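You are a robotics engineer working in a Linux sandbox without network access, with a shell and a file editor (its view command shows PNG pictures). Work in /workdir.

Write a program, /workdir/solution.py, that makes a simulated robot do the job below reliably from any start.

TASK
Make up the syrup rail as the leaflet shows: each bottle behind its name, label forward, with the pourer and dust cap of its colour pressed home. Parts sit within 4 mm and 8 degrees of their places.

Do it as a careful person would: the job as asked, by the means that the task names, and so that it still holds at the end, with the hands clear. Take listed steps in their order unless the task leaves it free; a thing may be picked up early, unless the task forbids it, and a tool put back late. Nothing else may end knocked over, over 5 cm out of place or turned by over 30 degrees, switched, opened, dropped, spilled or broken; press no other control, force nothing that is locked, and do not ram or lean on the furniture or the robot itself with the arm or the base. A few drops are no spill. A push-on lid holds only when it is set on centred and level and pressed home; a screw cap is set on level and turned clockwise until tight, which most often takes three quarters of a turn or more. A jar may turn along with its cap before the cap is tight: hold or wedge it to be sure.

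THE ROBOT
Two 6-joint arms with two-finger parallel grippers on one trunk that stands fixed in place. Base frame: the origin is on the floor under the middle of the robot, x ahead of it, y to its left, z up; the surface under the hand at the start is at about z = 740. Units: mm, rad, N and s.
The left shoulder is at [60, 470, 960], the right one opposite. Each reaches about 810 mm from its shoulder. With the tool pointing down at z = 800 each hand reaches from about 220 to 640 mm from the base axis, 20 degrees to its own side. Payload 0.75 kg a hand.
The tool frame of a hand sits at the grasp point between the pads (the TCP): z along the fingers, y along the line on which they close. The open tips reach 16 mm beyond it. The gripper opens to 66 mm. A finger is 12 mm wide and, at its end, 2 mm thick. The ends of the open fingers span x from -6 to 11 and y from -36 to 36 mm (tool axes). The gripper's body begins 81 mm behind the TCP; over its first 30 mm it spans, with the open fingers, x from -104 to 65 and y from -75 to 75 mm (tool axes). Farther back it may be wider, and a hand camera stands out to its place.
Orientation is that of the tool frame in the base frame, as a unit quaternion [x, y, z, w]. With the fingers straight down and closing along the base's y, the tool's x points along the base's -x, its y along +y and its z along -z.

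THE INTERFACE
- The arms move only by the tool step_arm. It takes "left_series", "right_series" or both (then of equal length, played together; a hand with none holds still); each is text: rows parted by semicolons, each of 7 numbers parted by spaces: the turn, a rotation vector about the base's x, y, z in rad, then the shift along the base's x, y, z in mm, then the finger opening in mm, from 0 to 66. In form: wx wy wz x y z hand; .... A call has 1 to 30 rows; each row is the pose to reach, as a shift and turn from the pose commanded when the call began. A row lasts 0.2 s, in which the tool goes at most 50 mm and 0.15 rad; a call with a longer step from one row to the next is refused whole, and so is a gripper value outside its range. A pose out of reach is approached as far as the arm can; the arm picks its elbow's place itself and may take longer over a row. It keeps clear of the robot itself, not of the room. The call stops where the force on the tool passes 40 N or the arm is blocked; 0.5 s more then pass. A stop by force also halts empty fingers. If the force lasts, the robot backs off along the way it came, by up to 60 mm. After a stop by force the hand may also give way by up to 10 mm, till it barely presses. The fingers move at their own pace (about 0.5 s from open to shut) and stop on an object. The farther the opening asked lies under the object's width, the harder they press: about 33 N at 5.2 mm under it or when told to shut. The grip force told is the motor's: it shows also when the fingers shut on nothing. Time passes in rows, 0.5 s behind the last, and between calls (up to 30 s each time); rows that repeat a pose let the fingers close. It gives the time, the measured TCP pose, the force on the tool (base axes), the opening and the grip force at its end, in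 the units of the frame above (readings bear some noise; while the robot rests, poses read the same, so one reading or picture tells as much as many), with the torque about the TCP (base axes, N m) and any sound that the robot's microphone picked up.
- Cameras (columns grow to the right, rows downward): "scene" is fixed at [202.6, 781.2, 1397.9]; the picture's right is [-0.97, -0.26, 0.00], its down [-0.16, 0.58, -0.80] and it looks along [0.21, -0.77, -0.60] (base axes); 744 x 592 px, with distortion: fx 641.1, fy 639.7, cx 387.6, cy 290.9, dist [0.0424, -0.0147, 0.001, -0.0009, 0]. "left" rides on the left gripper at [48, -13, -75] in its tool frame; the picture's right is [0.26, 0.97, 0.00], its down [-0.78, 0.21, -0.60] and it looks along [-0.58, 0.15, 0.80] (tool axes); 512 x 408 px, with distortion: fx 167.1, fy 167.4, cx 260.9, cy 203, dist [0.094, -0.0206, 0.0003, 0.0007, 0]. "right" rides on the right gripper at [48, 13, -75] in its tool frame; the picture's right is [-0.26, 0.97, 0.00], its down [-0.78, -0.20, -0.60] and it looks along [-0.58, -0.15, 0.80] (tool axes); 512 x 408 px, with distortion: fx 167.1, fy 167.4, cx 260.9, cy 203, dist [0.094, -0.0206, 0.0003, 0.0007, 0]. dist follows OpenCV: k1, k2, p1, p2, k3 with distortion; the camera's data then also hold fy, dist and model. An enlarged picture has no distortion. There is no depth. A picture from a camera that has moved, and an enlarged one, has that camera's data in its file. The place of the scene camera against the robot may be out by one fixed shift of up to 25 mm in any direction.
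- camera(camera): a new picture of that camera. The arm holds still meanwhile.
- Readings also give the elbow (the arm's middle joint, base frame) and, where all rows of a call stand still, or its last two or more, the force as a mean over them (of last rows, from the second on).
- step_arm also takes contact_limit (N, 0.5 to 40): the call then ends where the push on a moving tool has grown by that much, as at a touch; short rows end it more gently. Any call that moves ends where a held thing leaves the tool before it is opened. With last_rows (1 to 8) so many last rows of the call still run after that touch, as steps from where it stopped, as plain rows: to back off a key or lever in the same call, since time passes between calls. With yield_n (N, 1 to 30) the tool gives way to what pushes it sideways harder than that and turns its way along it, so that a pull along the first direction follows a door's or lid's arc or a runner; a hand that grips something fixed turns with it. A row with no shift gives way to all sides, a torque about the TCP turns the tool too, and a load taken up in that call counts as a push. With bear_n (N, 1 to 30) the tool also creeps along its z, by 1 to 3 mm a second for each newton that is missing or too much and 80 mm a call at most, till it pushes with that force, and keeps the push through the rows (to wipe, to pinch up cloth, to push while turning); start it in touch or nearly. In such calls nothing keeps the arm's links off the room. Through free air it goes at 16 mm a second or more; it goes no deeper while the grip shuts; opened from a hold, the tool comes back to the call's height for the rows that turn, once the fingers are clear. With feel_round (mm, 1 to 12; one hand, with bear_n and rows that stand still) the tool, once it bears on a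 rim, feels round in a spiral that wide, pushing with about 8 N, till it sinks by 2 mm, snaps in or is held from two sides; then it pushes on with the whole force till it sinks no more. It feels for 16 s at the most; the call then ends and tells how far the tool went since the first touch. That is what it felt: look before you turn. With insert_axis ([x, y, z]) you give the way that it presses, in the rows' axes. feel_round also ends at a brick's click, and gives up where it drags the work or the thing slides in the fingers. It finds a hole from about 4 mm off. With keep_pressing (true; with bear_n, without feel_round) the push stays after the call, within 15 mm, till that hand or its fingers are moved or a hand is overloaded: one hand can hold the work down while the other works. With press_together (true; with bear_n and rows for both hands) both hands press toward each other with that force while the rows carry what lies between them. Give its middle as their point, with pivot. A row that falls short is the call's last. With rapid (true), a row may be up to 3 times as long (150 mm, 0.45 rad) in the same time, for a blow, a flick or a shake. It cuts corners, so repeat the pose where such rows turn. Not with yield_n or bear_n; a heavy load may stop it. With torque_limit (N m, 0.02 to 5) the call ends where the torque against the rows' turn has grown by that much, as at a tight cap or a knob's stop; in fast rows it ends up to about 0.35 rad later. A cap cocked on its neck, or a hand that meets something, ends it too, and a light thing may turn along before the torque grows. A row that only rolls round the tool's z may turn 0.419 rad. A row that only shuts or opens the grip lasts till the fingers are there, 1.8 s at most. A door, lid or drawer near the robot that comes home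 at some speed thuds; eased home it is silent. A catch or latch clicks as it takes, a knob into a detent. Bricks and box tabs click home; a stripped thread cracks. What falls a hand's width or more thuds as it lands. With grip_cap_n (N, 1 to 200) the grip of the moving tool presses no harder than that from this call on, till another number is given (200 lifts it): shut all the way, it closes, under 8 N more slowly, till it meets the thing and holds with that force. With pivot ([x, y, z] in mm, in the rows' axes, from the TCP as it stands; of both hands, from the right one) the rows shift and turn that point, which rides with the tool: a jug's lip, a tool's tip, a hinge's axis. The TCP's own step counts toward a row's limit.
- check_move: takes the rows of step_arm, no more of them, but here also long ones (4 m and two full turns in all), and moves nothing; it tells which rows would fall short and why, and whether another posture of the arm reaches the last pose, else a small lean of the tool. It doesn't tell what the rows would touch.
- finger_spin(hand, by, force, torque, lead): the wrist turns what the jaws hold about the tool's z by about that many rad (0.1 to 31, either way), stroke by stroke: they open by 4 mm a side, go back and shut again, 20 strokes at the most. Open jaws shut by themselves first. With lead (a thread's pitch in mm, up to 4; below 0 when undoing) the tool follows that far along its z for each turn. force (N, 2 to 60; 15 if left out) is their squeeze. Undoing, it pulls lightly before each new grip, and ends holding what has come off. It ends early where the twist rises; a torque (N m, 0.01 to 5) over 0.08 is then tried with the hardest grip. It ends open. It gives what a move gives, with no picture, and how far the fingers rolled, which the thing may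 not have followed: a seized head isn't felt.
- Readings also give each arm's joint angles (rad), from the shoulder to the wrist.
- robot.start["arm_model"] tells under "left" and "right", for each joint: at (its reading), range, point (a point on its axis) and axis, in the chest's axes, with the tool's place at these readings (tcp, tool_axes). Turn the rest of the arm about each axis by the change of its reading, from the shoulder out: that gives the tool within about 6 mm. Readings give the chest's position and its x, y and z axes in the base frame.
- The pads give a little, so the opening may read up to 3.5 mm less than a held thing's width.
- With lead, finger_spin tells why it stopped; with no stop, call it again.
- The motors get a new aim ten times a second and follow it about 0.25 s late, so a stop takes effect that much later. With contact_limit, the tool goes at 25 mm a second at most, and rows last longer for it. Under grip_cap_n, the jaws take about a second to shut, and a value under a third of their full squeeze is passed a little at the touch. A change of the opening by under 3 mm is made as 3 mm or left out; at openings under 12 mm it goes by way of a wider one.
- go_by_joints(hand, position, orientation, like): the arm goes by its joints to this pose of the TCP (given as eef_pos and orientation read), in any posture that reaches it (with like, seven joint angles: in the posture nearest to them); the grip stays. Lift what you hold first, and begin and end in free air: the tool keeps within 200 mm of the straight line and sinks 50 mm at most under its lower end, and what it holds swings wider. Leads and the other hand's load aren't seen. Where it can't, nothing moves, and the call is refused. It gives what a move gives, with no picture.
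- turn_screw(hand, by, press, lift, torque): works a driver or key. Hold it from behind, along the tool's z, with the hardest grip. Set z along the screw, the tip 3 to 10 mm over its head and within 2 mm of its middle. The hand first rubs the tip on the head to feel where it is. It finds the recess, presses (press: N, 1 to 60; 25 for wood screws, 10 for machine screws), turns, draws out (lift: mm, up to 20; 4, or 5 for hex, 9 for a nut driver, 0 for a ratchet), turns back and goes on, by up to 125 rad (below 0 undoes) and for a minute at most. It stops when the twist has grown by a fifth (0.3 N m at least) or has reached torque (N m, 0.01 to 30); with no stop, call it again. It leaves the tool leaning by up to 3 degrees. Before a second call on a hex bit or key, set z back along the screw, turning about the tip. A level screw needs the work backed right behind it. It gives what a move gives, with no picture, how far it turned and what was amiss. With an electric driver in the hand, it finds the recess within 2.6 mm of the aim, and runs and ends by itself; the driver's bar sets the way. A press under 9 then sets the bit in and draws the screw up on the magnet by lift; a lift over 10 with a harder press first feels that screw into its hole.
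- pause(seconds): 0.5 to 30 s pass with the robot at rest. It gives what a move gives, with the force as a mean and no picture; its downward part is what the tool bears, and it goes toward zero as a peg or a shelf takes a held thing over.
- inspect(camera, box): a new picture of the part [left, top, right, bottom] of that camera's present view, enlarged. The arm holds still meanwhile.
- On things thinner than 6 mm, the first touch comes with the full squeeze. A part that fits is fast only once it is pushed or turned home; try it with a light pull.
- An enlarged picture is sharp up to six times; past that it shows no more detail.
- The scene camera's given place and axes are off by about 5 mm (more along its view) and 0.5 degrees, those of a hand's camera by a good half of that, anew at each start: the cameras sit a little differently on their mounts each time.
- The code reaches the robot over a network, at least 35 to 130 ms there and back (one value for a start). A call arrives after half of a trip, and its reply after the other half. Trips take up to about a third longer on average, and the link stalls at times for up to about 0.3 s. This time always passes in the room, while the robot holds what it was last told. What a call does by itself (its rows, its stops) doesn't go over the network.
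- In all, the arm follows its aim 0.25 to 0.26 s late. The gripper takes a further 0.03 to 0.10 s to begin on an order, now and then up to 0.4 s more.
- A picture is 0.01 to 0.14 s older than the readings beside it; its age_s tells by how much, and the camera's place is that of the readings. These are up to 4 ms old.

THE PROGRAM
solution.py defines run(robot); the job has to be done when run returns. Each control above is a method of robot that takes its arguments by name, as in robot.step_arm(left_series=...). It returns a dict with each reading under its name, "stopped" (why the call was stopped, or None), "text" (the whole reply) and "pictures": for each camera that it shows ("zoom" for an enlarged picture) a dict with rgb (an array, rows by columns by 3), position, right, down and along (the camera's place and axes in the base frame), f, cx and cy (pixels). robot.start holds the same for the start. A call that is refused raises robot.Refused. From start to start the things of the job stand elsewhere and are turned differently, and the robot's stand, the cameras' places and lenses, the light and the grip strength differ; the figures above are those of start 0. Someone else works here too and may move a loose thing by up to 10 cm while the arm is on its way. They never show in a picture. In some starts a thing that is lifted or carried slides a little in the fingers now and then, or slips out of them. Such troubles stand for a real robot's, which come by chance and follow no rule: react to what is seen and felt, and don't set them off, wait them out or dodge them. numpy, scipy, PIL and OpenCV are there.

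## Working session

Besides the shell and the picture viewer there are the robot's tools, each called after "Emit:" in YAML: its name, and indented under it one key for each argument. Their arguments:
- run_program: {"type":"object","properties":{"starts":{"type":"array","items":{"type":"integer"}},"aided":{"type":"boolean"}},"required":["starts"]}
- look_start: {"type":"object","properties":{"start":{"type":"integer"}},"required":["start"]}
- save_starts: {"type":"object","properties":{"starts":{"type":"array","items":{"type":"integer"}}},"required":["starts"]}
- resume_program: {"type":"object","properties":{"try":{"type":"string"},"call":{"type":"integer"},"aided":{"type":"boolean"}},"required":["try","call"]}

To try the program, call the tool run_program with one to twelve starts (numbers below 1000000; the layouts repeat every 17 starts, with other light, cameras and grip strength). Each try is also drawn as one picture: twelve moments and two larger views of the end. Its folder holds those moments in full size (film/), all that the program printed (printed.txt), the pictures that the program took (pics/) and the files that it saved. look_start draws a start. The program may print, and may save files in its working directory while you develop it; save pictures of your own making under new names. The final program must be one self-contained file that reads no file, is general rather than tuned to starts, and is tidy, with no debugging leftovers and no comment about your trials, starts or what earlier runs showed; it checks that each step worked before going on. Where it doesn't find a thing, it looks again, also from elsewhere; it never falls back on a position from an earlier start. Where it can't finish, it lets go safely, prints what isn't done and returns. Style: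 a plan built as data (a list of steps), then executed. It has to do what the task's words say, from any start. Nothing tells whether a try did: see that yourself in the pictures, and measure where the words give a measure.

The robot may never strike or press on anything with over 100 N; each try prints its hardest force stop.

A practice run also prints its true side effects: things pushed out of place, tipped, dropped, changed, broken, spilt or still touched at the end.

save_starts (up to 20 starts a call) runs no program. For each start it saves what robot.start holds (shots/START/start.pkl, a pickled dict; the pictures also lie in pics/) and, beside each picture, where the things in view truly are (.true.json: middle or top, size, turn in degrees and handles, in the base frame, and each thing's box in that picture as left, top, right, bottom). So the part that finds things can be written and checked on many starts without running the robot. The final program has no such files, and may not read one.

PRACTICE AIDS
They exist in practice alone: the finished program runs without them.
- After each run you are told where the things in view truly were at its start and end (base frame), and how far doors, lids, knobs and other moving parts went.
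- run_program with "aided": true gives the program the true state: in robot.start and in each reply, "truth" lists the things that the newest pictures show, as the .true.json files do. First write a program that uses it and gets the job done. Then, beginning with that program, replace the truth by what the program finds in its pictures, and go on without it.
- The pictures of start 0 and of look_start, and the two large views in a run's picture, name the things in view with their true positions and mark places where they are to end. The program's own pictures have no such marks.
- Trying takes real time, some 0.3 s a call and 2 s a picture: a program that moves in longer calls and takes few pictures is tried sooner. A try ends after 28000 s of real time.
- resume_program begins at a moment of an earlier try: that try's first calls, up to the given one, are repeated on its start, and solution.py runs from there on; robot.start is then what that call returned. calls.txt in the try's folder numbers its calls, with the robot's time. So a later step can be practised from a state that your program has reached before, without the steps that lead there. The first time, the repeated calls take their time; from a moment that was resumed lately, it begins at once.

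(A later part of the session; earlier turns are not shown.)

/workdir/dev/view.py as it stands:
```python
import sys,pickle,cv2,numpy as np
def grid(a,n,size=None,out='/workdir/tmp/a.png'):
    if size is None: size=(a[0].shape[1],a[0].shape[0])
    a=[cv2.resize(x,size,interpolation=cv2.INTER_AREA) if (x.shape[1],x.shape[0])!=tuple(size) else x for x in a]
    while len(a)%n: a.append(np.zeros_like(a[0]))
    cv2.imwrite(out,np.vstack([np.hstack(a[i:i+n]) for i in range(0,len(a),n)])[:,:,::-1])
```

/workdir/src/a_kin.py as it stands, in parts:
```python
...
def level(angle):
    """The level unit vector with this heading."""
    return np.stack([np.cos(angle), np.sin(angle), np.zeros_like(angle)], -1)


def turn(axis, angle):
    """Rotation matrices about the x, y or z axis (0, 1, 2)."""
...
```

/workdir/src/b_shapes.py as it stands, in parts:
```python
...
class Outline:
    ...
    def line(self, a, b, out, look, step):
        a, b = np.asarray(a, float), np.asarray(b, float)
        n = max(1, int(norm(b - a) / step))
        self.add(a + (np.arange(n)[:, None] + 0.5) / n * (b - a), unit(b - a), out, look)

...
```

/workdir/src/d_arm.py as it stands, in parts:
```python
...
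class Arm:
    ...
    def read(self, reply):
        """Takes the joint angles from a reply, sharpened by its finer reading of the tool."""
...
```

```bash
cd /workdir && cat src/c_view.py src/d_arm.py
```

```text
# ---------------------------------------------------------------- pictures

COLOURS = {"green": (-0.7, 1.0, -0.3), "yellow": (0.65, 0.35, -1.0), "red": (1.0, -0.5, -0.5),
           "purple": (0.25, -1.0, 0.75), "blue": (-1.0, 0.0, 1.0)}


def camera_pose(picture):
    u, _, v = np.linalg.svd(np.array([picture[k] for k in ("right", "down", "along")], float).T)
    return frame(picture["position"], u @ v)


class View:
    """A picture in shares of the table's white, with its camera's pose and what blocks its sight."""

    def __init__(self, picture, pose, white):
        self.rgb = cv2.GaussianBlur(picture["rgb"] / np.float32(white), (0, 0), 0.7)
        self.pose, self.size = pose, np.array(self.rgb.shape[1::-1])
        self.focal = np.array([picture["f"], picture.get("fy", picture["f"])])
        self.centre = np.array([picture["cx"], picture["cy"]])
        self.lens = picture.get("dist")
        self.blind = np.zeros(self.rgb.shape[:2], bool)

    @property
    def eye(self):
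        return self.pose[:3, 3]

    def bent(self, x, y):
        if self.lens is None:
            return np.stack([x, y], -1)
        k1, k2, p1, p2, k3 = self.lens
        r2 = np.minimum(x * x + y * y, 3.6)
        gain = 1 + r2 * (k1 + r2 * (k2 + r2 * k3))
        return np.stack([x * gain + 2 * p1 * x * y + p2 * (r2 + 2 * x * x),
                         y * gain + 2 * p2 * x * y + p1 * (r2 + 2 * y * y)], -1)

    def pixels(self, points):
        local = (np.asarray(points, float) - self.eye) @ self.pose[:3, :3]
        depth = np.maximum(local[..., 2], 1e-2)
        return self.bent(local[..., 0] / depth, local[..., 1] / depth) * self.focal + self.centre

    def rays(self, pixels):
        flat = wanted = (np.asarray(pixels, float) - self.centre) / self.focal
        for _ in range(10):
            flat = flat + 0.85 * (wanted - self.bent(flat[..., 0], flat[..., 1]))
        return unit(np.insert(flat, 2, 1.0, axis=-1) @ self.pose[:3, :3].T)

    def ground(self, pixels, height):
        rays = self.rays(pixels)
        return self.eye + rays * ((height - self.eye[2]) / np.minimum(rays[..., 2:], -1e-3))

    def at(self, image, pixels):
        """The nearest values of an image, zero outside it."""
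        index = np.clip(pixels + 0.5, 0, self.size - 1).astype(int)
        within = (pixels > 1).all(-1) & (pixels < self.size - 2).all(-1)
        values = image[index[..., 1], index[..., 0]]
        return values * within.reshape(within.shape + (1,) * (image.ndim - 2))

    def paint(self, shape, pose, look=None, grow=0):
        mask = np.zeros(self.rgb.shape[:2], np.uint8)
        for hull in shape.hulls(look):
            points = apply(pose, hull)
            if self.lens is not None and len(points) < 20:
                shares = np.linspace(0, 1, 6)[:, None, None, None]
                points = (points[:, None] * shares + points * (1 - shares)).reshape(-1, 3)
            points = points[(points - self.eye) @ self.pose[:3, 2] > 3]
            if len(points) > 2:
                corners = cv2.convexHull((np.clip(self.pixels(points), -4e3, 4e3) * 8).astype(np.int32))
                cv2.fillConvexPoly(mask, corners, 1, shift=3)
                if grow:
                    cv2.polylines(mask, [corners], True, 1, 2 * grow, shift=3)
        return mask > 0

    def hidden(self, things, grow=2):
        """Where the fingers or any of these (shape, pose) pairs lie in the picture."""
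        return np.any([self.blind] + [self.paint(shape, pose, grow=grow) for shape, pose in things], 0)

    def likeness(self, look, colour):
        """An image that is higher on what has this look than beside it."""
        if look == TINT:
            return self.rgb @ np.float32(COLOURS[colour])
        if look == BRASS:
            return self.rgb @ np.float32(COLOURS["yellow"]) * 2
        return self.rgb.min(2) * (-4 if look == HOLE else -1)

    def trace(self, shape, pose):
        """The outline's points in the room and in the picture, its normals there, and its looks."""
        rows = shape.outline(apply(inverse(pose), self.eye))
        points = apply(pose, rows[:, :3])
        pixels = self.pixels(points)
        along, out = (self.pixels(points + 0.1 * rows[:, k:k + 3] @ pose[:3, :3].T) - pixels
                      for k in (3, 6))
        normals = unit(along[:, ::-1] * [1, -1])
        normals *= np.where((normals * out).sum(1) < 0, -1, 1)[:, None]
        return points, pixels, normals, rows[:, 9].astype(int)


class Fit:
    """A shape laid onto the edges in a picture, by a search about a guess and then by least squares.

    spread: how far the shift (mm) and the turn (rad) may lie from the guess, in the room's axes.
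    """

    def __init__(self, view, shape, guess, spread, colour=None, search=0.0, blind=False):
        self.view, self.shape, self.pose, self.guess = view, shape, guess, guess
        self.open = ~(view.blind | blind)
        self.prior = np.diag(1 / np.repeat(spread, 6 // len(spread)) ** 2)
        self.images = {look: view.likeness(look, colour) for look in set(view.trace(shape, guess)[3])}
        self.found = self.seen = self.match = 0.0
        self.weight = self.prior
        sight = apply(guess, shape.middle) - view.eye
        reach = 6.0
        if search:
            reach = 2.5 * self.search(sight, search / norm(sight))
        for length in np.geomspace(max(reach, 4.0), 2.0, 6):
            self.settle(length)

    def search(self, sight, angle):
        """Tries turns about the eye and other distances; gives the step between tries in pixels."""
        view, best = self.view, -1.0
        span = norm(view.pixels(view.eye + sight + unit(np.cross(sight, view.pose[:3, 1])) * norm(sight) * angle)
                    - view.pixels(view.eye + sight))
        count = int(np.clip(span / 1.5, 2, 12))
        step = span / count
        slopes = np.zeros((5,) + view.rgb.shape[:2] + (2,), np.float32)
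        for look, image in self.images.items():
            soft = cv2.GaussianBlur(image, (0, 0), max(0.5 * step, 0.7)) * max(step, 1.5)
            slopes[look] = -np.stack(np.gradient(soft)[::-1], -1) * self.open[..., None]
        across = unit(np.cross(sight, view.pose[:3, 1]))
        steps = np.linspace(-angle, angle, 2 * count + 1)
        turns = rot((steps[:, None, None] * across + steps[:, None] * np.cross(unit(sight), across)).reshape(-1, 3))
        rolls = (0,) if self.prior[5, 5] > 1000 or isinstance(self.shape, Turned) else (-0.06, -0.03, 0, 0.03, 0.06)
        middle = view.eye + sight
        for roll, farther in itertools.product(rolls, np.clip(angle, 0, 0.06) * np.array([0, -0.7, 0.7])):
            pose = frame(middle + sight * farther, rot(unit(sight) * roll)) @ shifted(self.guess, -middle)
            points, _, normals, looks = (a[::max(1, len(a) // 120)] for a in view.trace(self.shape, pose))
            pixels = view.pixels(view.eye + (points - view.eye) @ np.swapaxes(turns, 1, 2))
            index = np.clip(pixels + 0.5, 0, view.size - 1).astype(int)
            strength = (slopes[looks, index[..., 1], index[..., 0]] * normals).sum(-1)
            strength = np.where(looks == STEEL, np.abs(strength), np.maximum(strength, 0))
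            scores = (strength / (strength + 0.08) * view.at(self.open, pixels)).sum(1) / max(len(points), 1)
            if scores.max() > best:
                best = scores.max()
                self.pose = frame(view.eye, turns[scores.argmax()]) @ shifted(pose, -view.eye)
        return step

    def settle(self, length):
        """Finds each edge within length pixels of the outline and moves the shape to them."""
        view = self.view
        points, pixels, normals, looks = view.trace(self.shape, self.pose)
        shown = view.at(self.open, pixels + normals * 2) & view.at(self.open, pixels - normals * 2)
        self.seen = shown.sum() / max(len(shown), 1)
        if shown.sum() < 8:
            self.found = self.match = 0.0
            return
        points, pixels, normals, looks = (a[shown] for a in (points, pixels, normals, looks))
        steps = np.arange(-length - 1.5, length + 1.6, 0.5)
        strength = np.zeros((len(points), len(steps) - 4))
        for aside in (-1.5, 0, 1.5):
            grid = np.float32((pixels + aside * normals[:, ::-1] * [1, -1])[:, None] + steps[:, None] * normals[:, None])
            for look, image in self.images.items():
                values = cv2.remap(image, grid[..., 0], grid[..., 1], cv2.INTER_LINEAR, borderMode=cv2.BORDER_REPLICATE)
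                strength += (values[:, :-4] - values[:, 4:]) / 3 * (looks == look)[:, None]
        strength, steps = np.where((looks == STEEL)[:, None], np.abs(strength), strength), steps[2:-2]
        peak = np.clip((strength * np.exp(-0.5 * (steps / length) ** 2)).argmax(1), 1, len(steps) - 2)
        a, b, c = (strength[np.arange(len(peak)), peak + k] for k in (-1, 0, 1))
        misses = steps[peak] + 0.5 * np.clip(0.5 * (a - c) / np.minimum(a - 2 * b + c, -1e-6), -1, 1)
        trust = (np.maximum(b, 0) / (np.maximum(b, 0) + 0.04)) ** 2 * (b + 0.1 * np.abs(b) >= np.maximum(a, c))
        slopes = np.stack([((view.pixels(points + 0.01 * e) - pixels) * normals).sum(1) * 100 for e in np.eye(3)], 1)
        middle = apply(self.pose, self.shape.middle)
        slopes = np.c_[slopes, np.cross(points - middle, slopes)]
        off = np.r_[middle - apply(self.guess, self.shape.middle), rotvec(self.pose[:3, :3] @ self.guess[:3, :3].T)]
        change = np.zeros(6)
        for _ in range(6):
            weights = trust / (1 + ((misses - slopes @ change) / (length / 2.5)) ** 2) ** 2
            self.weight = (slopes.T * weights) @ slopes + self.prior
            change = np.linalg.solve(self.weight, (slopes.T * weights) @ misses - self.prior @ off)
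        self.pose = frame(middle + change[:3], rot(change[3:])) @ shifted(self.pose, -middle)
        self.found = float(((trust > 0.25) & (np.abs(misses - slopes @ change) < 1.2)).sum())
        self.match = self.found / len(points)
        self.last = points, pixels, normals, looks, misses - slopes @ change, trust

# ---------------------------------------------------------------- arms

STIFFNESS = np.array([200.0, 265.0, 227.0, 55.0, 115.0, 10.0])


class Trouble(Exception):
    """A step that did not go as it should."""


def straight(hand, start, goal):
    """Joint angles along the straight way between two tool poses."""
    count = int(max(norm(goal[:3, 3] - start[:3, 3]) / 15, norm(rotvec(goal[:3, :3] @ start[:3, :3].T)) / 0.1)) + 1
    path = solve(hand, between(start, goal, np.arange(count + 1) / count))
    if not usable(path[1:], -0.06).all() or np.abs(np.diff(path, axis=0)).max() > 1:
        raise Trouble("the straight way is out of reach")
    return path[1:]


class Arm:
    """One arm with its camera. Angles and poses are true ones: readings plus measured offsets."""

    def __init__(self, robot, hand):
        self.robot, self.hand, self.offsets = robot, hand, np.zeros(6)
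        self.opening, self.load, self.cast = 66.0, 0.0, np.ones(3)
        self.read(robot.start)
        self.aim = self.reading + self.lead(self.reading, 0)
        self.wide = robot.start["pictures"][hand]
        self.mount = inverse(self.tool) @ camera_pose(self.wide)

    @property
    def joints(self):
        return self.reading + self.offsets

    @property
    def tool(self):
        return forward(self.hand, self.joints)

    def read(self, reply):
        """Takes the joint angles from a reply, sharpened by its finer reading of the tool."""
        hand = self.hand
        q = np.delete(reply[hand + "_joint angles"], 2).astype(float)
        tool, points, axes = chain(hand, q)
        turned = Rotation.from_quat(reply[hand + "_orientation"]).as_matrix() @ tool[:3, :3].T
        slopes = np.c_[np.cross(axes, tool[:3, 3] - points) / 0.12, axes / 0.0008].T
        miss = np.r_[(reply[hand + "_eef_pos"] - tool[:3, 3]) / 0.12, rotvec(turned) / 0.0008]
        self.reading = q + np.linalg.solve(slopes.T @ slopes + np.eye(6) / 0.0006 ** 2, slopes.T @ miss)
        self.gap, self.force = reply[hand + "_finger_gap"], np.array(reply[hand + "_force"], float)
        self.reply = reply

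    def lead(self, q, direction, push=0.0):
        """How far the command has to lie ahead of each joint: for weight, friction and a push down."""
        tool, points, _ = chain(self.hand, q)
        wrist = levers(self.hand, q, points[..., 3, :], -UP)
        hand = levers(self.hand, q, tool[..., :3, 3], -UP) - wrist
        sag = wrist * [0, 0.048, 0.023, 0, 0, 0] + hand * [0, 0.008, 0.010, 0.04, 0.019, 0]
        friction = np.array([2.2, 8.3, 7.3, 2.2, 4.4, 2.2]) / 1000 + np.abs(wrist) * [0, 0.022, 0, 0, 0, 0]
        return friction * direction - sag + (wrist + hand) * (push - self.load) / STIFFNESS

    def rows_between(self, a, b, length, angle):
        tools = forward(self.hand, a + np.linspace(0, 1, 9)[:, None] * (b - a))
        shift = norm(np.diff(tools[:, :3, 3], axis=0)).max()
        spin = norm(rotvec(tools[1:, :3, :3] @ np.swapaxes(tools[:-1, :3, :3], 1, 2))).max()
        n = int(max(8 * shift / length, 8 * spin / angle, np.abs(b - a).max() / 0.2)) + 1
        return a + np.arange(1, n + 1)[:, None] / n * (b - a)

    def send(self, commands, **options):
        """Plays joint commands as rows of step_arm; gives the reason if they were stopped."""
        commands = np.vstack([self.rows_between(a, b, 47, 0.14)
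                              for a, b in zip(np.vstack([self.aim, commands]), commands)])
        for first in range(0, len(commands), 30):
            part = commands[first:first + 30]
            origin, tools = forward(self.hand, self.aim), forward(self.hand, part)
            rows = np.c_[rotvec(tools[:, :3, :3] @ origin[:3, :3].T), tools[:, :3, 3] - origin[:3, 3],
                         np.full(len(part), self.opening)]
            series = ";".join(" ".join(f"{v:.5f}" for v in row) for row in rows)
            self.read(self.robot.step_arm(**{self.hand + "_series": series}, **options))
            self.aim = part[-1]
            if self.reply["stopped"]:
                self.aim = self.reading
                return self.reply["stopped"]
        return None

    def follow(self, path, pace=32.0, free=True, **options):
        """Goes through a list of joint angles at about pace mm a row, and rests there."""
        start, commands = self.reading, []
        path = np.vstack([start, np.asarray(path) - self.offsets])
        for a, b in zip(path, path[1:]):
            direction = np.clip((b - a) / 0.0015, -1, 1)
            rows = self.rows_between(a, b, pace, min(pace / 290, 0.11))
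            commands.append(rows + self.lead(rows, direction))
        last = commands[-1][-1]
        stopped = self.send(np.vstack(commands + [last, last, b + self.lead(b, 0)]), **options)
        if free and not stopped:
            moved = (np.abs(self.reading - start) > 0.002) & (np.abs(direction) == 1)
            self.aim = self.aim + 0.4 * moved * (self.reading - b)
        return stopped

    def bear(self, goal, forces):
        """Aims at a pose while pushing straight down with one force after the other."""
        q = solve(self.hand, goal) - self.offsets
        direction = np.sign(solve(self.hand, shifted(goal, -UP)) - self.offsets - q)
        return self.send([q + self.lead(q, direction, force) for force in forces])

    def move(self, goal, within=None, pace=16.0, **options):
        """Goes straight to a pose; with within, it corrects until it is that near."""
        for _ in range(4 if within else 1):
            stopped = self.follow(straight(self.hand, self.tool, goal), pace, **options)
            if stopped or not within or norm(self.tool[:3, 3] - goal[:3, 3]) < within:
                break
        return stopped

    def grip(self, opening, **options):
        self.opening = opening
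        self.send(np.tile(self.aim, (3, 1)), **options)
        return self.gap

    def look(self, points=None):
        """A picture from the hand, enlarged to hold the given points if there are any."""
        pose = self.tool @ self.mount
        if points is None:
            picture = self.robot.camera(camera=self.hand)["pictures"][self.hand]
        else:
            wide = View(self.wide, pose, 1)
            pixels = np.clip(wide.pixels(points), 0, wide.size)
            low, high = pixels.min(0), pixels.max(0)
            half = wide.size * np.clip(((high - low) / wide.size).max(), 1 / 6, 0.98) / 2
            middle = np.clip((low + high) / 2, half, wide.size - half)
            box = [int(round(v)) for v in np.r_[middle - half, middle + half]]
            picture = self.robot.inspect(camera=self.hand, box=box)["pictures"]["zoom"]
        self.picture = picture
        bright = np.percentile((picture["rgb"][::4, ::4] / self.cast).min(2), 90)
        view = View(picture, pose, self.cast * max(bright, 130))
        view.blind = view.paint(Fingers(self.gap), self.tool, grow=int(3 + view.focal[0] / 150))
        return view

    def balance(self):
        """Takes the camera's colour cast from the white table."""
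        view = self.look()
        pixels = view.pixels(FIELD[30:110:2, 80:250:2] + UP * TABLE)
        colours = view.at(view.rgb, pixels)[view.at(~view.blind, pixels)]
        white = self.cast * np.median(colours[colours.min(1) >= np.median(colours.min(1))], 0)
        self.cast = white / white.mean()

    def find_fingers(self):
        """How well the fingers' edges were found, and where they say that the camera sits."""
        fingers = Fingers(self.gap)
        view = self.look(apply(self.tool, np.vstack(fingers.sides([(14, 14, -8), (-14, 0, -8), (0, 0, 30)]))))
        view.blind[:] = False
        fit = Fit(view, fingers, self.tool, (6, 0.0003), search=8)
        return fit.match, inverse(fit.pose) @ view.pose


def calibrate(arms, sightings, rail):
    """Joint offsets, camera tilts and the rail's pose that best explain the rail's sightings."""

    def unpack(x):
        return (frame(rail[:3, 3] + [x[0], x[1], 0], turn(2, x[2]) @ rail[:3, :3]),
                dict(zip(HANDS, x[3:].reshape(2, 9))))

    def misses(x):
        pose, errors = unpack(x)
        result = [x[3:] / np.tile([0.01, 0.01, 0.01, 0.03, 0.03, 0.04, 0.005, 0.005, 0.005], 2), x[:3] / [300, 300, 1]]
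        for hand, reading, seen, root in sightings:
            camera = forward(hand, reading + errors[hand][:6]) @ frame(0 * UP, rot(errors[hand][6:])) @ arms[hand].mount
            found = camera @ seen
            result.append(root @ np.r_[apply(found, RAIL.middle) - apply(pose, RAIL.middle), rotvec(found[:3, :3] @ pose[:3, :3].T)])
        return np.concatenate(result)

    x = least_squares(misses, np.zeros(21), loss="soft_l1", x_scale=np.r_[1, 1, [0.003] * 19]).x
    return unpack(x) + (misses(x)[21:].reshape(-1, 6),)


def sighting(hand, reading, fit):
    """What calibrate needs of a fit of the rail: its doubt includes the play in the arm."""
    lever = np.cross(np.eye(3), apply(fit.pose, RAIL.middle) - fit.view.eye).T
    play = np.block([[np.eye(3) * 0.7, lever * 0.006], [np.zeros((3, 3)), np.eye(3) * 0.006]])
    doubt = np.linalg.inv(fit.weight) + play @ play.T
    return hand, reading, inverse(fit.view.pose) @ fit.pose, np.linalg.inv(np.linalg.cholesky(doubt))
```

```bash
cd /workdir && cat src/e_plan.py src/f_find.py src/g_bench.py
```

```text
# ---------------------------------------------------------------- planning

FINGER_BALLS = [(x, y, z, r) for xs, y, z, r in (((-1, 6), 1, 14.5, 1.5), ((-3, 6), 3, 6, 3), ((-5.5, 6.5), 6, -4, 5),
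                                                ((-8, 7), 11, -18, 8), ((-12, 10), 15, -35, 11),
                                                ((-17, 14), 18, -55, 13)) for x in xs]
BODY_BALLS = [(x, y, -88, 23) for x in (-20, 10) for y in (-58, -29, 0, 29, 58)] + [
    (35, 0, -108, 22), (-12, 0, -125, 42), (-55, 0, -120, 28), (-92, 0, -117, 36), (0, 0, -165, 42), (0, 0, -200, 42)]


def hand_balls(hand, opening):
    """Balls that fill the hand, as rows of x, y, z and radius in the tool's frame."""
    finger = np.array(FINGER_BALLS) + [0, opening / 2, 0, 0]
    return np.vstack([finger, finger * [1, -1, 1, 1], BODY_BALLS, (50, 14 * SIDE[hand], -89, 20)])


def part_balls(shape, pose):
    balls = []
    for low, high, radius in shape.rods:
        size = min(radius, (high - low) / 2, 10)
        heights = np.linspace(low + size, high - size, int((high - low) / 22) + 2)
        for centre in ring(8 if radius > size else 1) * (radius - size):
            balls += [np.r_[apply(pose, centre + UP * z), size + 1] for z in heights]
    return np.array(balls)


class Space:
    """What one arm has to keep clear of: the table, the robot's body, boxes and round parts."""

    def __init__(self, hand, boxes, parts):
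        self.hand = hand
        self.boxes = [(inverse(pose @ frame(shape.middle)), shape.size / 2) for shape, pose in boxes]
        self.boxes.append((frame([322, 0, -466]), np.array([500, 900, 480])))
        rods = [np.r_[apply(pose, UP * (low + high) / 2), pose[:3, 2], radius, (high - low) / 2]
                for shape, pose in parts for low, high, radius in shape.rods]
        rods += [np.r_[SHOULDER[h], UP, 100, 70] for h in HANDS]
        rods.append(np.r_[150, 560 * SIDE[hand], 1250, UP, 230, 230])
        self.rods = np.array(rods)

    def distance(self, points):
        """From points to the nearest thing other than the table."""
        flat = points.reshape(-1, 3)
        middle = (flat.min(0) + flat.max(0)) / 2
        rods = self.rods[(np.abs(self.rods[:, :3] - middle) - (flat.max(0) - middle)).max(1)
                         < norm(self.rods[:, 6:]) + 90]
        along = flat @ rods[:, 3:6].T - (rods[:, :3] * rods[:, 3:6]).sum(1)
        square = (flat ** 2).sum(1)[:, None] - 2 * flat @ rods[:, :3].T + (rods[:, :3] ** 2).sum(1)
        out, beyond = np.sqrt(np.maximum(square - along ** 2, 0)) - rods[:, 6], np.abs(along) - rods[:, 7]
        nearest = np.where((out > 0) & (beyond > 0), np.hypot(out, beyond), np.maximum(out, beyond)).min(1, initial=90)
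        for pose, half in self.boxes:
            beyond = np.abs(apply(pose, flat)) - half
            nearest = np.minimum(nearest, norm(np.maximum(beyond, 0)) + np.minimum(beyond.max(1), 0))
        return nearest.reshape(points.shape[:-1])

    def room(self, q, balls):
        """The least clearance in each posture; the fingertips may come close to the table."""
        tool, points, _ = chain(self.hand, q)
        elbow, wrist = points[:, 2:3], points[:, 3:4]
        centres = np.concatenate([apply(tool, balls[:, :3]), wrist + (elbow - wrist) * np.c_[[0.2, 0.4, 0.6]]], 1)
        radii = np.r_[balls[:, 3], [42] * 3]
        above = centres[..., 2] - TABLE + np.where(radii < 4, 6, 0)
        return (np.minimum(self.distance(centres), above) - radii).min(1)

    def route(self, start, goal, balls, upright=None):
        """A short list of postures from start to goal; upright is a tool direction to keep up."""
        hand = self.hand
        ends = forward(hand, np.array([start, goal]))
        poses = forward(hand, start + np.c_[[0, 0.2, 0.4, 0.6, 0.8, 1]] * (goal - start))
        if upright is not None:
            for pose in poses:
                pose[:3, :3] = swing(pose[:3, :3] @ upright, UP) @ pose[:3, :3]
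        inward = -level(heading(poses[:, :3, 3] - SHOULDER[hand]))
        ahead = np.array([-1.0, 0, 0])
        nodes = solve(hand, np.vstack([shifted(poses, UP * up + away) for up in (0, 35, 80, 130, 190)
                                       for away in (0, inward * 60, inward * 140, inward * -70, ahead * 90)]))
        nodes = nodes[usable(nodes)]
        end_room = self.room(np.array([start, goal]), balls)
        for margin in (20, 9):
            def clear(q):
                tools = forward(hand, q)
                needed = end_room - 1.5 + 0.15 * norm(tools[:, None, :3, 3] - ends[:, :3, 3])
                fine = self.room(q, balls) > np.minimum(needed.min(1), margin)
                return fine if upright is None else fine & (tools[:, 2, :3] @ upright > np.cos(0.2))

            path = shortest(hand, np.vstack([start, goal, nodes[clear(nodes)]]), clear)
            if path is not None:
                return path
        raise Trouble("no clear way was found")


def shortest(hand, nodes, clear):
    """The cheapest way from the first node to the second, checking only the edges that it needs."""
    places = forward(hand, nodes)[:, :3, 3]
    lengths = norm(places[:, None] - places) + 90 * np.abs(nodes[:, None] - nodes).max(2)
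    costs, checked = lengths + 40, set()
    for _ in range(2500):
        total, before = dijkstra(costs, indices=1, return_predecessors=True)
        if total[0] > 1e5:
            break
        path = [0]
        while path[-1] != 1:
            path.append(before[path[-1]])
        for i, j in zip(path, path[1:]):
            if (i, j) not in checked:
                shares = np.linspace(0, 1, int(lengths[i, j] / 14) + 3)[1:-1, None]
                if not clear(nodes[i] + shares * (nodes[j] - nodes[i])).all():
                    costs[i, j] = costs[j, i] = 1e6
                    break
                checked.add((i, j))
        else:
            return nodes[path[1:]]
    return None

# ---------------------------------------------------------------- finding things

CELL = 4.0
FIELD = np.stack(np.meshgrid(np.arange(180, 860, CELL), np.arange(-660, 660, CELL), [0.0], indexing="ij"), -1)[:, :, 0]


def from_above(views, height, without=()):
    """How dark the field is at a height: 1 for dark, -1 for bare table, near 0 where unseen."""
    total, count = 0.0, 0.3
    for view in views:
        pixels = view.pixels(FIELD + UP * height)
        shown = view.at(~view.hidden(without), pixels)
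        total = total + shown * np.clip((0.58 - view.at(view.rgb.min(2), pixels)) / 0.15, -1, 1)
        count = count + shown
    return np.float32(total / count)


def bar_guesses(views, shape, without=()):
    """Likely poses of a rail or block that lies across the table, the likeliest first."""
    dark = from_above(views, TABLE + shape.size[2], without)
    (length, width), guesses = shape.size[:2] / 2, []
    span = np.arange(-60, 61) * CELL
    for yaw in -np.pi / 2 + np.radians(np.arange(-42, 43, 3)):
        x, y, _ = np.moveaxis(np.stack(np.meshgrid(span, span, [0.0], indexing="ij"), -1)[:, :, 0] @ turn(2, yaw), -1, 0)
        within, beyond, beside = np.abs(x) < length, np.abs(np.abs(x) - length - 20) < 14, np.abs(y) < width
        areas = (within & beside, within & (np.abs(y - width - 18) < 12), within & (np.abs(y + width + 22) < 12), beyond & beside)
        bar, back, front, ends = (cv2.filter2D(dark, -1, np.float32(a / a.sum()), borderType=cv2.BORDER_CONSTANT) for a in areas)
        score = 2 * bar - 1.5 * np.maximum(back, front) - 0.7 * ends
        i = np.unravel_index(score.argmax(), score.shape)
        guesses.append((score[i], frame(FIELD[i] + UP * (TABLE + shape.size[2]), turn(2, yaw))))
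    guesses.sort(key=lambda guess: -guess[0])
    return [pose for k, (_, pose) in enumerate(guesses)
            if all(norm(pose[:3, 3] - other[:3, 3]) > 30 for _, other in guesses[:k])][:3]


def flat(pose, height):
    """The same pose set level at a height."""
    return frame(np.r_[pose[:2, 3], height], turn(2, heading(pose[:3, 0])))

# ---------------------------------------------------------------- the bench

PARK = (300, 500, 1080, 0.0, 0.1)
LOOKOUTS = [(410, 110, 1040, -0.2, 0.0), (470, 330, 1040, -1.2, 0.0), (540, 470, 1040, -1.9, 0.0),
            (540, 370, 1040, 0.1, 0.0), (450, 140, 1040, 1.3, 0.0), (310, 250, 1040, 0.0, 0.0)]
RAIL_VIEWS = [(-40, 110, 985, -0.6, 0.4), (-60, 0, 975, -0.3, 0.75), (-110, 40, 1000, -1.2, 0.5),
              (-150, 60, 975, -0.1, 1.0), (-90, 200, 1000, -1.5, 0.35)]


def posture(hand, x, y, z, yaw, tilt, about=(0, 0)):
    """Joint angles for a pose given for the left hand, mirrored for the right."""
    k = -SIDE[hand]
    return solve(hand, frame([about[0] + x, about[1] + k * y, z], tool_axes(k * yaw, tilt)))


class Bench:
    """What is known of the things on the table, and the arms that look at them."""

    def __init__(self, robot):
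        self.arms = {hand: Arm(robot, hand) for hand in HANDS}
        self.rail = self.block = self.leaflet = None

    def space(self, hand):
        return Space(hand, [(Holder((900, 1400, 150), 0, 0, 0), frame([700, 0, 890]))], [])

    def travel(self, arm, goal):
        other = self.arms[HANDS[arm.hand == "left"]]
        self.park(other)
        arm.follow(self.space(arm.hand).route(arm.joints, goal, hand_balls(arm.hand, arm.opening)))

    def park(self, arm):
        goal = posture(arm.hand, *PARK)
        if np.abs(arm.joints - goal).max() > 0.1:
            arm.follow(self.space(arm.hand).route(arm.joints, goal, hand_balls(arm.hand, arm.opening)))

    def find_rail(self, view):
        fits = [Fit(view, RAIL, guess, (40, 0.1), search=40) for guess in bar_guesses([view], RAIL)]
        best = max(fits, key=lambda fit: fit.found)
        fits += [Fit(view, RAIL, best.pose @ frame(hole), (10, 0.05), search=8) for hole in RAIL.holes[[1, 3]]]
        best = max(fits, key=lambda fit: fit.match * fit.seen ** 0.3)
        return flat(best.pose, TABLE + RAIL.size[2]) if best.match > 0.8 and best.seen > 0.45 else None

    def start(self):
        """Looks over the table with both hands and measures how the arms and cameras are off."""
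        shots, sightings = [], []
        for arm in self.arms.values():
            self.park(arm)
        for hand, arm in self.arms.items():
            mounts = []
            for k, lookout in enumerate(LOOKOUTS):
                arm.opening = 30 + 8 * (k % 2)
                self.travel(arm, posture(hand, *lookout))
                if k == 0:
                    arm.balance()
                mounts.append(arm.find_fingers())
                arm.grip(66)
                shots.append((arm, arm.reading, arm.look(), arm.mount))
                if self.rail is None:
                    self.rail = self.find_rail(shots[-1][2])
            print(hand, [(round(m, 2), p[:3, 3].round(1).tolist()) for m, p in mounts])
            arm.mount[:3, 3] = np.median([pose[:3, 3] for _, pose in sorted(mounts, key=lambda m: -m[0])[:4]], 0)
            for lookout in RAIL_VIEWS:
                q = posture(hand, *lookout, about=self.rail[:2, 3])
                if usable(q):
                    arm.opening = 20
                    self.travel(arm, q)
                    shots.append((arm, arm.reading, arm.look(), arm.mount))
        for arm, reading, view, _ in shots:
            view.pose = forward(arm.hand, reading) @ arm.mount
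            fit = Fit(view, RAIL, self.rail, (40, 0.1), search=50)
            if fit.match > 0.75 and fit.seen > 0.3:
                sightings.append(sighting(arm.hand, reading, fit))
        self.rail, errors, res = calibrate(self.arms, sightings, self.rail)
        print(len(shots), norm(res).round(1))
        for hand, arm in self.arms.items():
            arm.offsets = errors[hand][:6]
            arm.mount = frame(0 * UP, rot(errors[hand][6:])) @ arm.mount
        for arm, reading, view, _ in shots:
            view.pose = forward(arm.hand, reading + arm.offsets) @ arm.mount
        return [view for _, _, view, _ in shots]
```

```bash
cd /workdir && cat build.sh dev/u.py dev/x0.py dev/x3.py dev/x5.py
```

```text
#!/bin/bash
cd /workdir; cat src/[a-z]_*.py "$@" > solution.py; python3 -c "import solution"
import sys,json,pickle,glob,time
sys.path.insert(0,'/workdir/dev')
for f in sorted(glob.glob('/workdir/src/*.py')): exec(compile(open(f).read(),f,'exec'))
from view import grid
np.set_printoptions(suppress=True,linewidth=190,precision=2)
def lastlog(k=-1): return pickle.load(open(sorted(glob.glob('/workdir/runs/*/log.pkl'))[k],'rb'))
def draw(view,fits=(),z=1,txt=None):
    im=np.clip(view.rgb*215,0,255).astype(np.uint8); im[view.blind]=im[view.blind]//2+np.uint8([40,0,40]); im=cv2.resize(im,None,fx=z,fy=z,interpolation=cv2.INTER_CUBIC)
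    for f in fits:
        if isinstance(f,tuple):
            for p in view.trace(*f)[1]:
                if np.abs(p).max()<5000: cv2.circle(im,tuple(((p+.5)*z*8-4).astype(int)),4,(0,200,255),-1,cv2.LINE_AA,3)
        elif hasattr(f,'last'):
            _,px,n,lk,m,t=f.last
            for p,mm,tt in zip(px,m,t): cv2.circle(im,tuple(((p+.5)*z*8-4).astype(int)),6,(0,255,0) if tt>.25 and abs(mm)<1.2 else (255,0,0),-1,cv2.LINE_AA,3)
    if txt:
        for c,w in(((0,0,0),3),((255,255,0),1)): cv2.putText(im,txt,(4,16),0,.55,c,w)
    return im
def mkview(l):
    b=np.percentile((l['pic']['rgb'][::4,::4]/l['cast']).min(2),90); v=View(l['pic'],l['pose'],l['cast']*max(b,130))
    v.blind=v.paint(Fingers(l['gap']),l['tool'],grow=int(3+v.focal[0]/150)); return v
def show(L,n=4,size=(448,357),blind=False):
    a=[]
    for l in L:
        im=np.ascontiguousarray((draw(mkview(l)) if blind else l['pic']['rgb'])[::-1,::-1])
        for c,w in(((0,0,0),3),((255,255,0),1)): cv2.putText(im,l['name']+' f%d'%l['pic']['f'],(4,16),0,.55,c,w)
        a.append(im)
    grid(a,n,size)
def survey(f):
    V,rail,T,C=pickle.load(open(f,'rb')); out=[]
    for d in V:
        v=View.__new__(View); v.__dict__=dict(d,rgb=d['rgb'].astype(np.float32)); out.append(v)
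    r=T['bottle rail']; W=rail@inverse(frame(np.r_[r['centre'][:2],772],turn(2,np.radians(r['yaw']))))
    for t in T.values(): t['c']=apply(W,t['centre']); t['y']=np.radians(t['yaw'])+heading(W[:3,0])
    return out,rail,T

import pickle
np.set_printoptions(suppress=True,linewidth=190,precision=2)
class Lab:
    def __init__(s,robot):
        s.robot=robot; s.A={h:Arm(robot,h) for h in HANDS}; s.log=[]; s.T={}; s.tr(robot.start)
    def tr(s,r):
        for x in r.get('truth') or []: s.T[x['name']]=x
    def truth(s,*names):
        s.tr(s.robot.camera(camera='scene'))
        for n in names: t=s.T[n]; print('   truth',n,t['centre'],'yaw',t['yaw'],'tilt',t['tilt'],t['foot_top_z'])
    def look(s,a,name,points=None):
        v=a.look(points); s.log.append(dict(name=name,hand=a.hand,pic=a.picture,pose=v.pose,tool=a.tool,gap=a.gap,cast=a.cast,truth=dict(s.T),reading=a.reading)); return v
    def save(s): pickle.dump(s.log,open('log.pkl','wb'))
    def pose(s,n):
        t=s.T[n]; return frame(np.r_[t['centre'][:2],t['foot_top_z'][0]],turn(2,np.radians(t['yaw'])))
    def home(s,h): s.A[h].follow([solve(h,frame([300,-SIDE[h]*470,1050],tool_axes(0,0.1)))])
    def cal(s,hands=HANDS):
        for h in HANDS: s.home(h)
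        s.truth(); rail=shifted(s.pose('bottle rail'),[0,0,32]); S=[]
        for h in hands:
            a=s.A[h]; k=-SIDE[h]; px=a.wide['rgb'].reshape(-1,3); m=px.min(1); c=np.median(px[m>=np.percentile(m,88)],0); a.cast=c/c.mean()
            M=[]
            for g in (40,24): a.grip(g); m,mount=a.find_fingers(); a.mount=mount if m>.5 else a.mount
            c=rail[:3,3]
            for dx,dy,z,yaw,tilt in [(-90,230,1010,-.9,0),(-120,130,1000,.3,0),(-40,110,980,-.6,.4),(-60,0,960,-.3,.75),(-110,40,1000,-1.2,.5),(-170,60,960,-.6,1.0),(0,230,1000,-1.9,0.)]:
                q=solve(h,frame([c[0]+dx,c[1]+k*dy,z],tool_axes(k*yaw,tilt)))
                if np.isnan(q).any() or q[2]<.4: continue
                a.follow([q]); v=s.look(a,'cal'); f=Fit(v,RAIL,rail,(40,.1),search=50); pass
                if f.match>.7 and f.seen>.3: S.append(sighting(a,f))
            s.home(h)
        s.rail,E,res=calibrate(s.A,S,rail); print('rail',s.rail[:3,3]-rail[:3,3],'res',norm(res))
        for h in hands: s.A[h].offsets=E[h][:6]; s.A[h].mount=frame(0*UP,rot(E[h][6:]))@s.A[h].mount; print(h,np.degrees(E[h]))
def around(pose,shape,m=8):
    P=apply(pose,np.vstack(shape.hulls())); c=P.mean(0); return P+unit(P-c)*m
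def run(robot):
    b=Lab(robot)
    try: run2(b)
    except Exception:
        import traceback; print(traceback.format_exc()[-700:])
    b.save()
def say(a,t): print(t,'tcp',a.tool[:3,3],'F',a.force,'gap',a.gap,a.reply['stopped'] or '',{k:v for k,v in a.reply.items() if 'sound' in k or 'hear' in k} or '')
def pick(b,a,n,shape,z,tilt,dyaw,col=None,opening=44,load=0):
    h=a.hand; P=b.pose(n); yaw=heading(P[:3,3]-SHOULDER[h])+dyaw
    G=frame(P[:3,3]+UP*z,tool_axes(yaw,tilt)); a.opening=opening; pre=G@frame([0,0,-70])
    a.follow([solve(h,shifted(pre,[0,0,1000-pre[2,3]])),solve(h,pre)])
    v=b.look(a,'pre',around(P,shape)); f=Fit(v,shape,P,(8,.02),col,search=12); print(n,round(f.match,2),f.pose[:3,3]-P[:3,3],end=' ')
    G=frame(apply(f.pose,UP*z),G[:3,:3]); a.move(G,within=1); t=a.tool[:3,3]; print('miss',t-G[:3,3],end=' '); a.grip(0); print('jump',a.tool[:3,3]-t,a.gap)
    H=inverse(a.tool)@f.pose; a.load=load; a.move(shifted(G,[0,0,55])); 
    H=held(b,a,H,shape,col,z); a.move(shifted(G,[-20,0,1020-G[2,3]])); return H
def held(b,a,H,shape,col,z):
    v=b.look(a,'held',around(a.tool@H,shape)); f=Fit(v,shape,a.tool@H,(4,.08),col,search=6); H2=inverse(a.tool)@f.pose; print('held',round(f.match,2),apply(H2,UP*z),'axis',np.degrees(f.pose[:2,2])); return H2
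def over(target,H,yaw,tilt):
    R=tool_axes(yaw,tilt); R=swing(R@H[:3,2],UP)@R; return frame(target-R@H[:3,3],R)
def seat_bottle(b,a,n,k):
    H=pick(b,a,n,BOTTLE,135,.5,.25,opening=50,load=2.5); h=a.hand
    well=b.rail@frame([k*74,0,-22]); yaw=heading(well[:3,3]-SHOULDER[h])+.25; W=over(well[:3,3],H,yaw,.5)
    a.follow([solve(h,shifted(W,[-60,40,130])),solve(h,shifted(W,[-60,30,45]))])
    v=b.look(a,'rail'); f=Fit(v,RAIL,b.rail,(5,.015),search=8,blind=v.paint(BOTTLE,a.tool@H,grow=4)); well=f.pose@frame([k*74,0,-22]); W=over(well[:3,3],H,yaw,.5)
    a.move(shifted(W,[0,0,30]),within=.7); a.move(shifted(W,[0,0,-2]),pace=6,free=False); print('seat',a.tool[:3,3]-W[:3,3]); a.load=0
    a.grip(50); a.move(W@frame([0,0,-60])); a.move(shifted(a.tool,[-30,30,90])); b.truth(n); return frame(well[:3,3])
def chk(b,a,q):
    R=a.rows_between(a.aim,q,120,.3); R=R[np.linspace(0,len(R)-1,min(len(R),30)).astype(int)]; o=forward(a.hand,a.aim); T=forward(a.hand,R)
    rows=np.c_[rotvec(T[:,:3,:3]@o[:3,:3].T),T[:,:3,3]-o[:3,3],[40]*len(R)]
    r=b.robot.check_move(left_series=';'.join(' '.join(f'{v:.5f}' for v in x) for x in rows)); return r
def run2(b):
    b.cal(['left']); a=b.A['left']
    for q in ([.77,-.07,2.79,1.27,.4,-.75],[.77,.1,2.6,0,.4,0],[.77,.1,2.9,0,.4,0],[.77,.3,1.7,2.6,.9,-2.6],[1.5,.3,1.9,0,1.6,0]):
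        r=chk(b,a,np.array(q)); print(q,r['text'][:250])
    print({k:v for k,v in r.items() if k!='text'})
    B=seat_bottle(b,a,'honey bottle',-1); yaw=heading(B[:3,3]-SHOULDER['left'])+.25
    for n,shape,z,tilt,dyaw,top,under in(('yellow pourer',POURER,34,.5,.45,140,BOTTLE),('yellow dust cap',CAP,24,.0,.0,68,POURER)):
        H=pick(b,a,n,shape,z,tilt,dyaw,'yellow',40 if z>30 else 32)
        W=over(apply(B,UP*top),H,yaw,tilt); a.follow([solve('left',shifted(W,[0,0,14]))]); H=held(b,a,H,shape,'yellow',z)
        for k in range(2):
            v=b.look(a,'aim',apply(B,[[x,y,zz] for x in(-22,22) for y in(-22,22) for zz in(top-50,top+15)]))
            f=Fit(v,under,B,(4,.01),'yellow',search=6,blind=v.paint(shape,a.tool@H,grow=4)); print('target',round(f.match,2),round(f.seen,2),apply(f.pose,UP*top)-apply(B,UP*top)); B=f.pose
            W=over(apply(B,UP*top),H,yaw,tilt); a.move(shifted(W,[0,0,4]),within=.6)
        a.move(shifted(W,[0,0,-6]),pace=3,free=False); print('down',a.tool[:3,3]-W[:3,3],a.force)
        for F in (3,6,9,12,15,20) if z<30 else (4,10,20):
            s=a.bear(frame(np.r_[W[:2,3],a.tool[2,3]-1],W[:3,:3]),[F-2,F,F,F]); print(F,a.tool[:3,3]-W[:3,3],a.force,s or '',a.reply['text'][-90:] if 'click' in a.reply['text'] else '')
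            if F in(6,12,20): b.look(a,f'F{F}',apply(B,[[x,y,zz] for x in(-22,22) for y in(-22,22) for zz in(top-40,top+35)]))
            if s: break
        a.bear(a.tool,[15,5,0,0]); a.grip(44); a.move(a.tool@frame([0,0,-60])); b.truth(n); b.look(a,'done',apply(B,[[x,y,zz] for x in(-22,22) for y in(-22,22) for zz in(top-50,top+45)]))
        a.move(shifted(a.tool,[-50,50,20])); B=frame(apply(B,UP*120))

import pickle
def run(robot):
    T={}
    cam=robot.camera
    def camera(**k):
        r=cam(**k)
        for x in r.get('truth') or []: T[x['name']]=x
        return r
    class R:
        def __getattr__(s,n): return camera if n=='camera' else getattr(robot,n)
    b=Bench(R()); V=b.start(); print(b.rail[:3,3],T['bottle rail']['centre'])
    pickle.dump(([dict(v.__dict__,rgb=v.rgb.astype(np.float16)) for v in V],b.rail,T,{h:(a.offsets,a.mount,a.cast) for h,a in b.arms.items()}),open('survey.pkl','wb'))
```

```bash
cd /workdir && cat dev/view.py && python3 - <<'E'
import pickle
A=pickle.load(open('tmp/all.pkl','rb'))
print(type(A), len(A))
k=list(A)[0] if isinstance(A,dict) else 0
a=A[k]
print(type(a))
for n,t in (a.items() if isinstance(a,dict) else enumerate(a)): print(n,{kk:v for kk,v in t.items() if kk not in('name','box')})
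E
ls runs; ls runs/017_start1
```

```text
import sys,pickle,cv2,numpy as np
def grid(a,n,size=None,out='/workdir/tmp/a.png'):
    if size is None: size=(a[0].shape[1],a[0].shape[0])
    a=[cv2.resize(x,size,interpolation=cv2.INTER_AREA) if (x.shape[1],x.shape[0])!=tuple(size) else x for x in a]
    while len(a)%n: a.append(np.zeros_like(a[0]))
    cv2.imwrite(out,np.vstack([np.hstack(a[i:i+n]) for i in range(0,len(a),n)])[:,:,::-1])
<class 'dict'> 17
<class 'dict'>
bottle rail {'centre': [503.0, 85.0, 756.0], 'size': [380.0, 76.0, 32.0], 'yaw': -95.0, 'tilt': 0, 'foot_top_z': [740.0, 772.0]}
mint bottle {'centre': [489.0, -303.0, 810.0], 'size': [50.0, 50.0, 140.0], 'yaw': 22.0, 'tilt': 0, 'foot_top_z': [740.0, 880.0]}
honey bottle {'centre': [581.0, 352.0, 810.0], 'size': [50.0, 50.0, 140.0], 'yaw': -153.0, 'tilt': 0, 'foot_top_z': [740.0, 880.0]}
berry bottle {'centre': [626.0, -229.0, 810.0], 'size': [50.0, 50.0, 140.0], 'yaw': -98.0, 'tilt': 0, 'foot_top_z': [740.0, 880.0]}
violet bottle {'centre': [474.0, 462.0, 810.0], 'size': [50.0, 50.0, 140.0], 'yaw': -86.0, 'tilt': 0, 'foot_top_z': [740.0, 880.0]}
orgeat bottle {'centre': [454.0, 326.0, 810.0], 'size': [50.0, 50.0, 140.0], 'yaw': 103.0, 'tilt': 0, 'foot_top_z': [740.0, 880.0]}
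green pourer {'centre': [340.0, -170.0, 779.0], 'size': [27.0, 27.0, 68.0], 'yaw': -91.0, 'tilt': 0, 'foot_top_z': [745.0, 813.0]}
green dust cap {'centre': [366.0, 260.0, 756.0], 'size': [18.0, 18.0, 32.0], 'yaw': -95.0, 'tilt': 0, 'foot_top_z': [740.0, 772.0]}
yellow pourer {'centre': [343.0, -20.0, 779.0], 'size': [27.0, 27.0, 68.0], 'yaw': -91.0, 'tilt': 0, 'foot_top_z': [745.0, 813.0]}
yellow dust cap {'centre': [325.0, 330.0, 756.0], 'size': [18.0, 18.0, 32.0], 'yaw': -94.0, 'tilt': 0, 'foot_top_z': [740.0, 772.0]}
red pourer {'centre': [339.0, -220.0, 779.0], 'size': [27.0, 27.0, 68.0], 'yaw': -91.0, 'tilt': 0, 'foot_top_z': [745.0, 813.0]}
red dust cap {'centre': [390.0, 52.0, 748.0], 'size': [18.0, 18.0, 32.0], 'yaw': 13.0, 'tilt': 93, 'foot_top_z': [738.0, 758.0]}
purple pourer {'centre': [342.0, -70.0, 779.0], 'size': [27.0, 27.0, 68.0], 'yaw': -91.0, 'tilt': 0, 'foot_top_z': [745.0, 813.0]}
purple dust cap {'centre': [383.0, 298.0, 756.0], 'size': [18.0, 18.0, 32.0], 'yaw': -94.0, 'tilt': 0, 'foot_top_z': [740.0, 772.0]}
blue pourer {'centre': [341.0, -120.0, 779.0], 'size': [27.0, 27.0, 68.0], 'yaw': -91.0, 'tilt': 0, 'foot_top_z': [745.0, 813.0]}
blue dust cap {'centre': [344.0, 200.0, 756.0], 'size': [18.0, 18.0, 32.0], 'yaw': -88.0, 'tilt': 0, 'foot_top_z': [740.0, 772.0]}
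002_start1
003_start1
004_start1
005_start1
006_start1
006_start2
006_start3
007_start2
008_start11
009_start11
010_start0
010_start11
010_start16
010_start4
011_start0
011_start16
011_start4
012_start0
013_start0
014_start0
015_start0
016_start0
017_start1
017_start10
017_start12
017_start15
017_start3
017_start8
calls.txt
film
film.png
pics
printed.txt
solution.py
survey.pkl
```

View /workdir/start0/pics/000_scene.png

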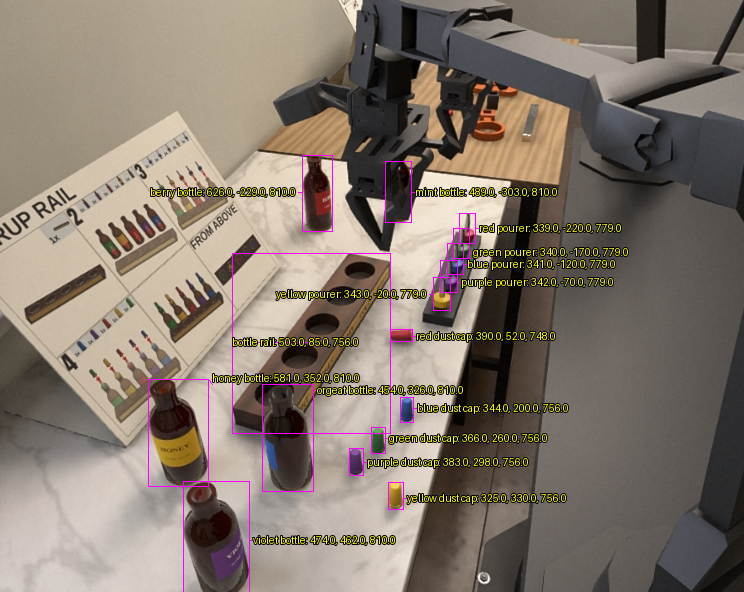

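```bash
cd /workdir && cat > dev/lay.py <<'E'
exec(open('/workdir/dev/u.py').read())
A=pickle.load(open('tmp/all.pkl','rb'))
C={'green':(0,170,0),'yellow':(220,200,0),'red':(220,0,0),'purple':(150,0,200),'blue':(0,90,255)}
N={'mint':'green','honey':'yellow','berry':'red','violet':'purple','orgeat':'blue'}
ims=[]
for k in sorted(A):
    im=np.full((250,480,3),255,np.uint8); P=lambda p:(int(240-p[1]*.4),int(320-p[0]*.4))
    for n,t in A[k].items():
        c=np.array(t['centre']); y=np.radians(t['yaw']); w=n.split()[0]
        if n=='bottle rail' or w not in C and w not in N:
            s=np.array(t['size'])/2; pts=[P(c+turn(2,y)@[a*s[0],b*s[1],0]) for a,b in((1,1),(1,-1),(-1,-1),(-1,1))]; cv2.polylines(im,[np.array(pts)],True,(0,0,0))
        elif w in N: cv2.circle(im,P(c),10,C[N[w]],2); cv2.line(im,P(c),P(c+level(y-np.pi/2)*45),C[N[w]],2)
        elif t['tilt']>45: cv2.line(im,P(c-level(y)*t['size'][2]/2),P(c+level(y)*t['size'][2]/2),C[w],4)
        else: cv2.circle(im,P(c),5 if 'pourer' in n else 3,C[w],1 if 'pourer' in n else -1)
    cv2.putText(im,str(k),(4,20),0,.7,(0,0,0),2); cv2.rectangle(im,(0,0),(479,249),(150,150,150)); ims.append(im)
grid(ims,4)
for k in sorted(A):
    print(k,[n for n in A[k] if n.split()[0] not in C and n.split()[0] not in N], len(A[k]))
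E
python3 dev/lay.py
```

```text
0 ['bottle rail'] 16
1 ['bottle rail'] 16
2 ['bottle rail'] 16
3 ['bottle rail'] 16
4 ['bottle rail'] 16
5 ['bottle rail'] 16
6 ['bottle rail'] 16
7 ['bottle rail'] 16
8 ['bottle rail'] 16
9 ['bottle rail'] 16
10 ['bottle rail'] 16
11 ['bottle rail'] 16
12 ['bottle rail'] 16
13 ['bottle rail'] 16
14 ['bottle rail'] 16
15 ['bottle rail'] 16
16 ['bottle rail'] 16
```

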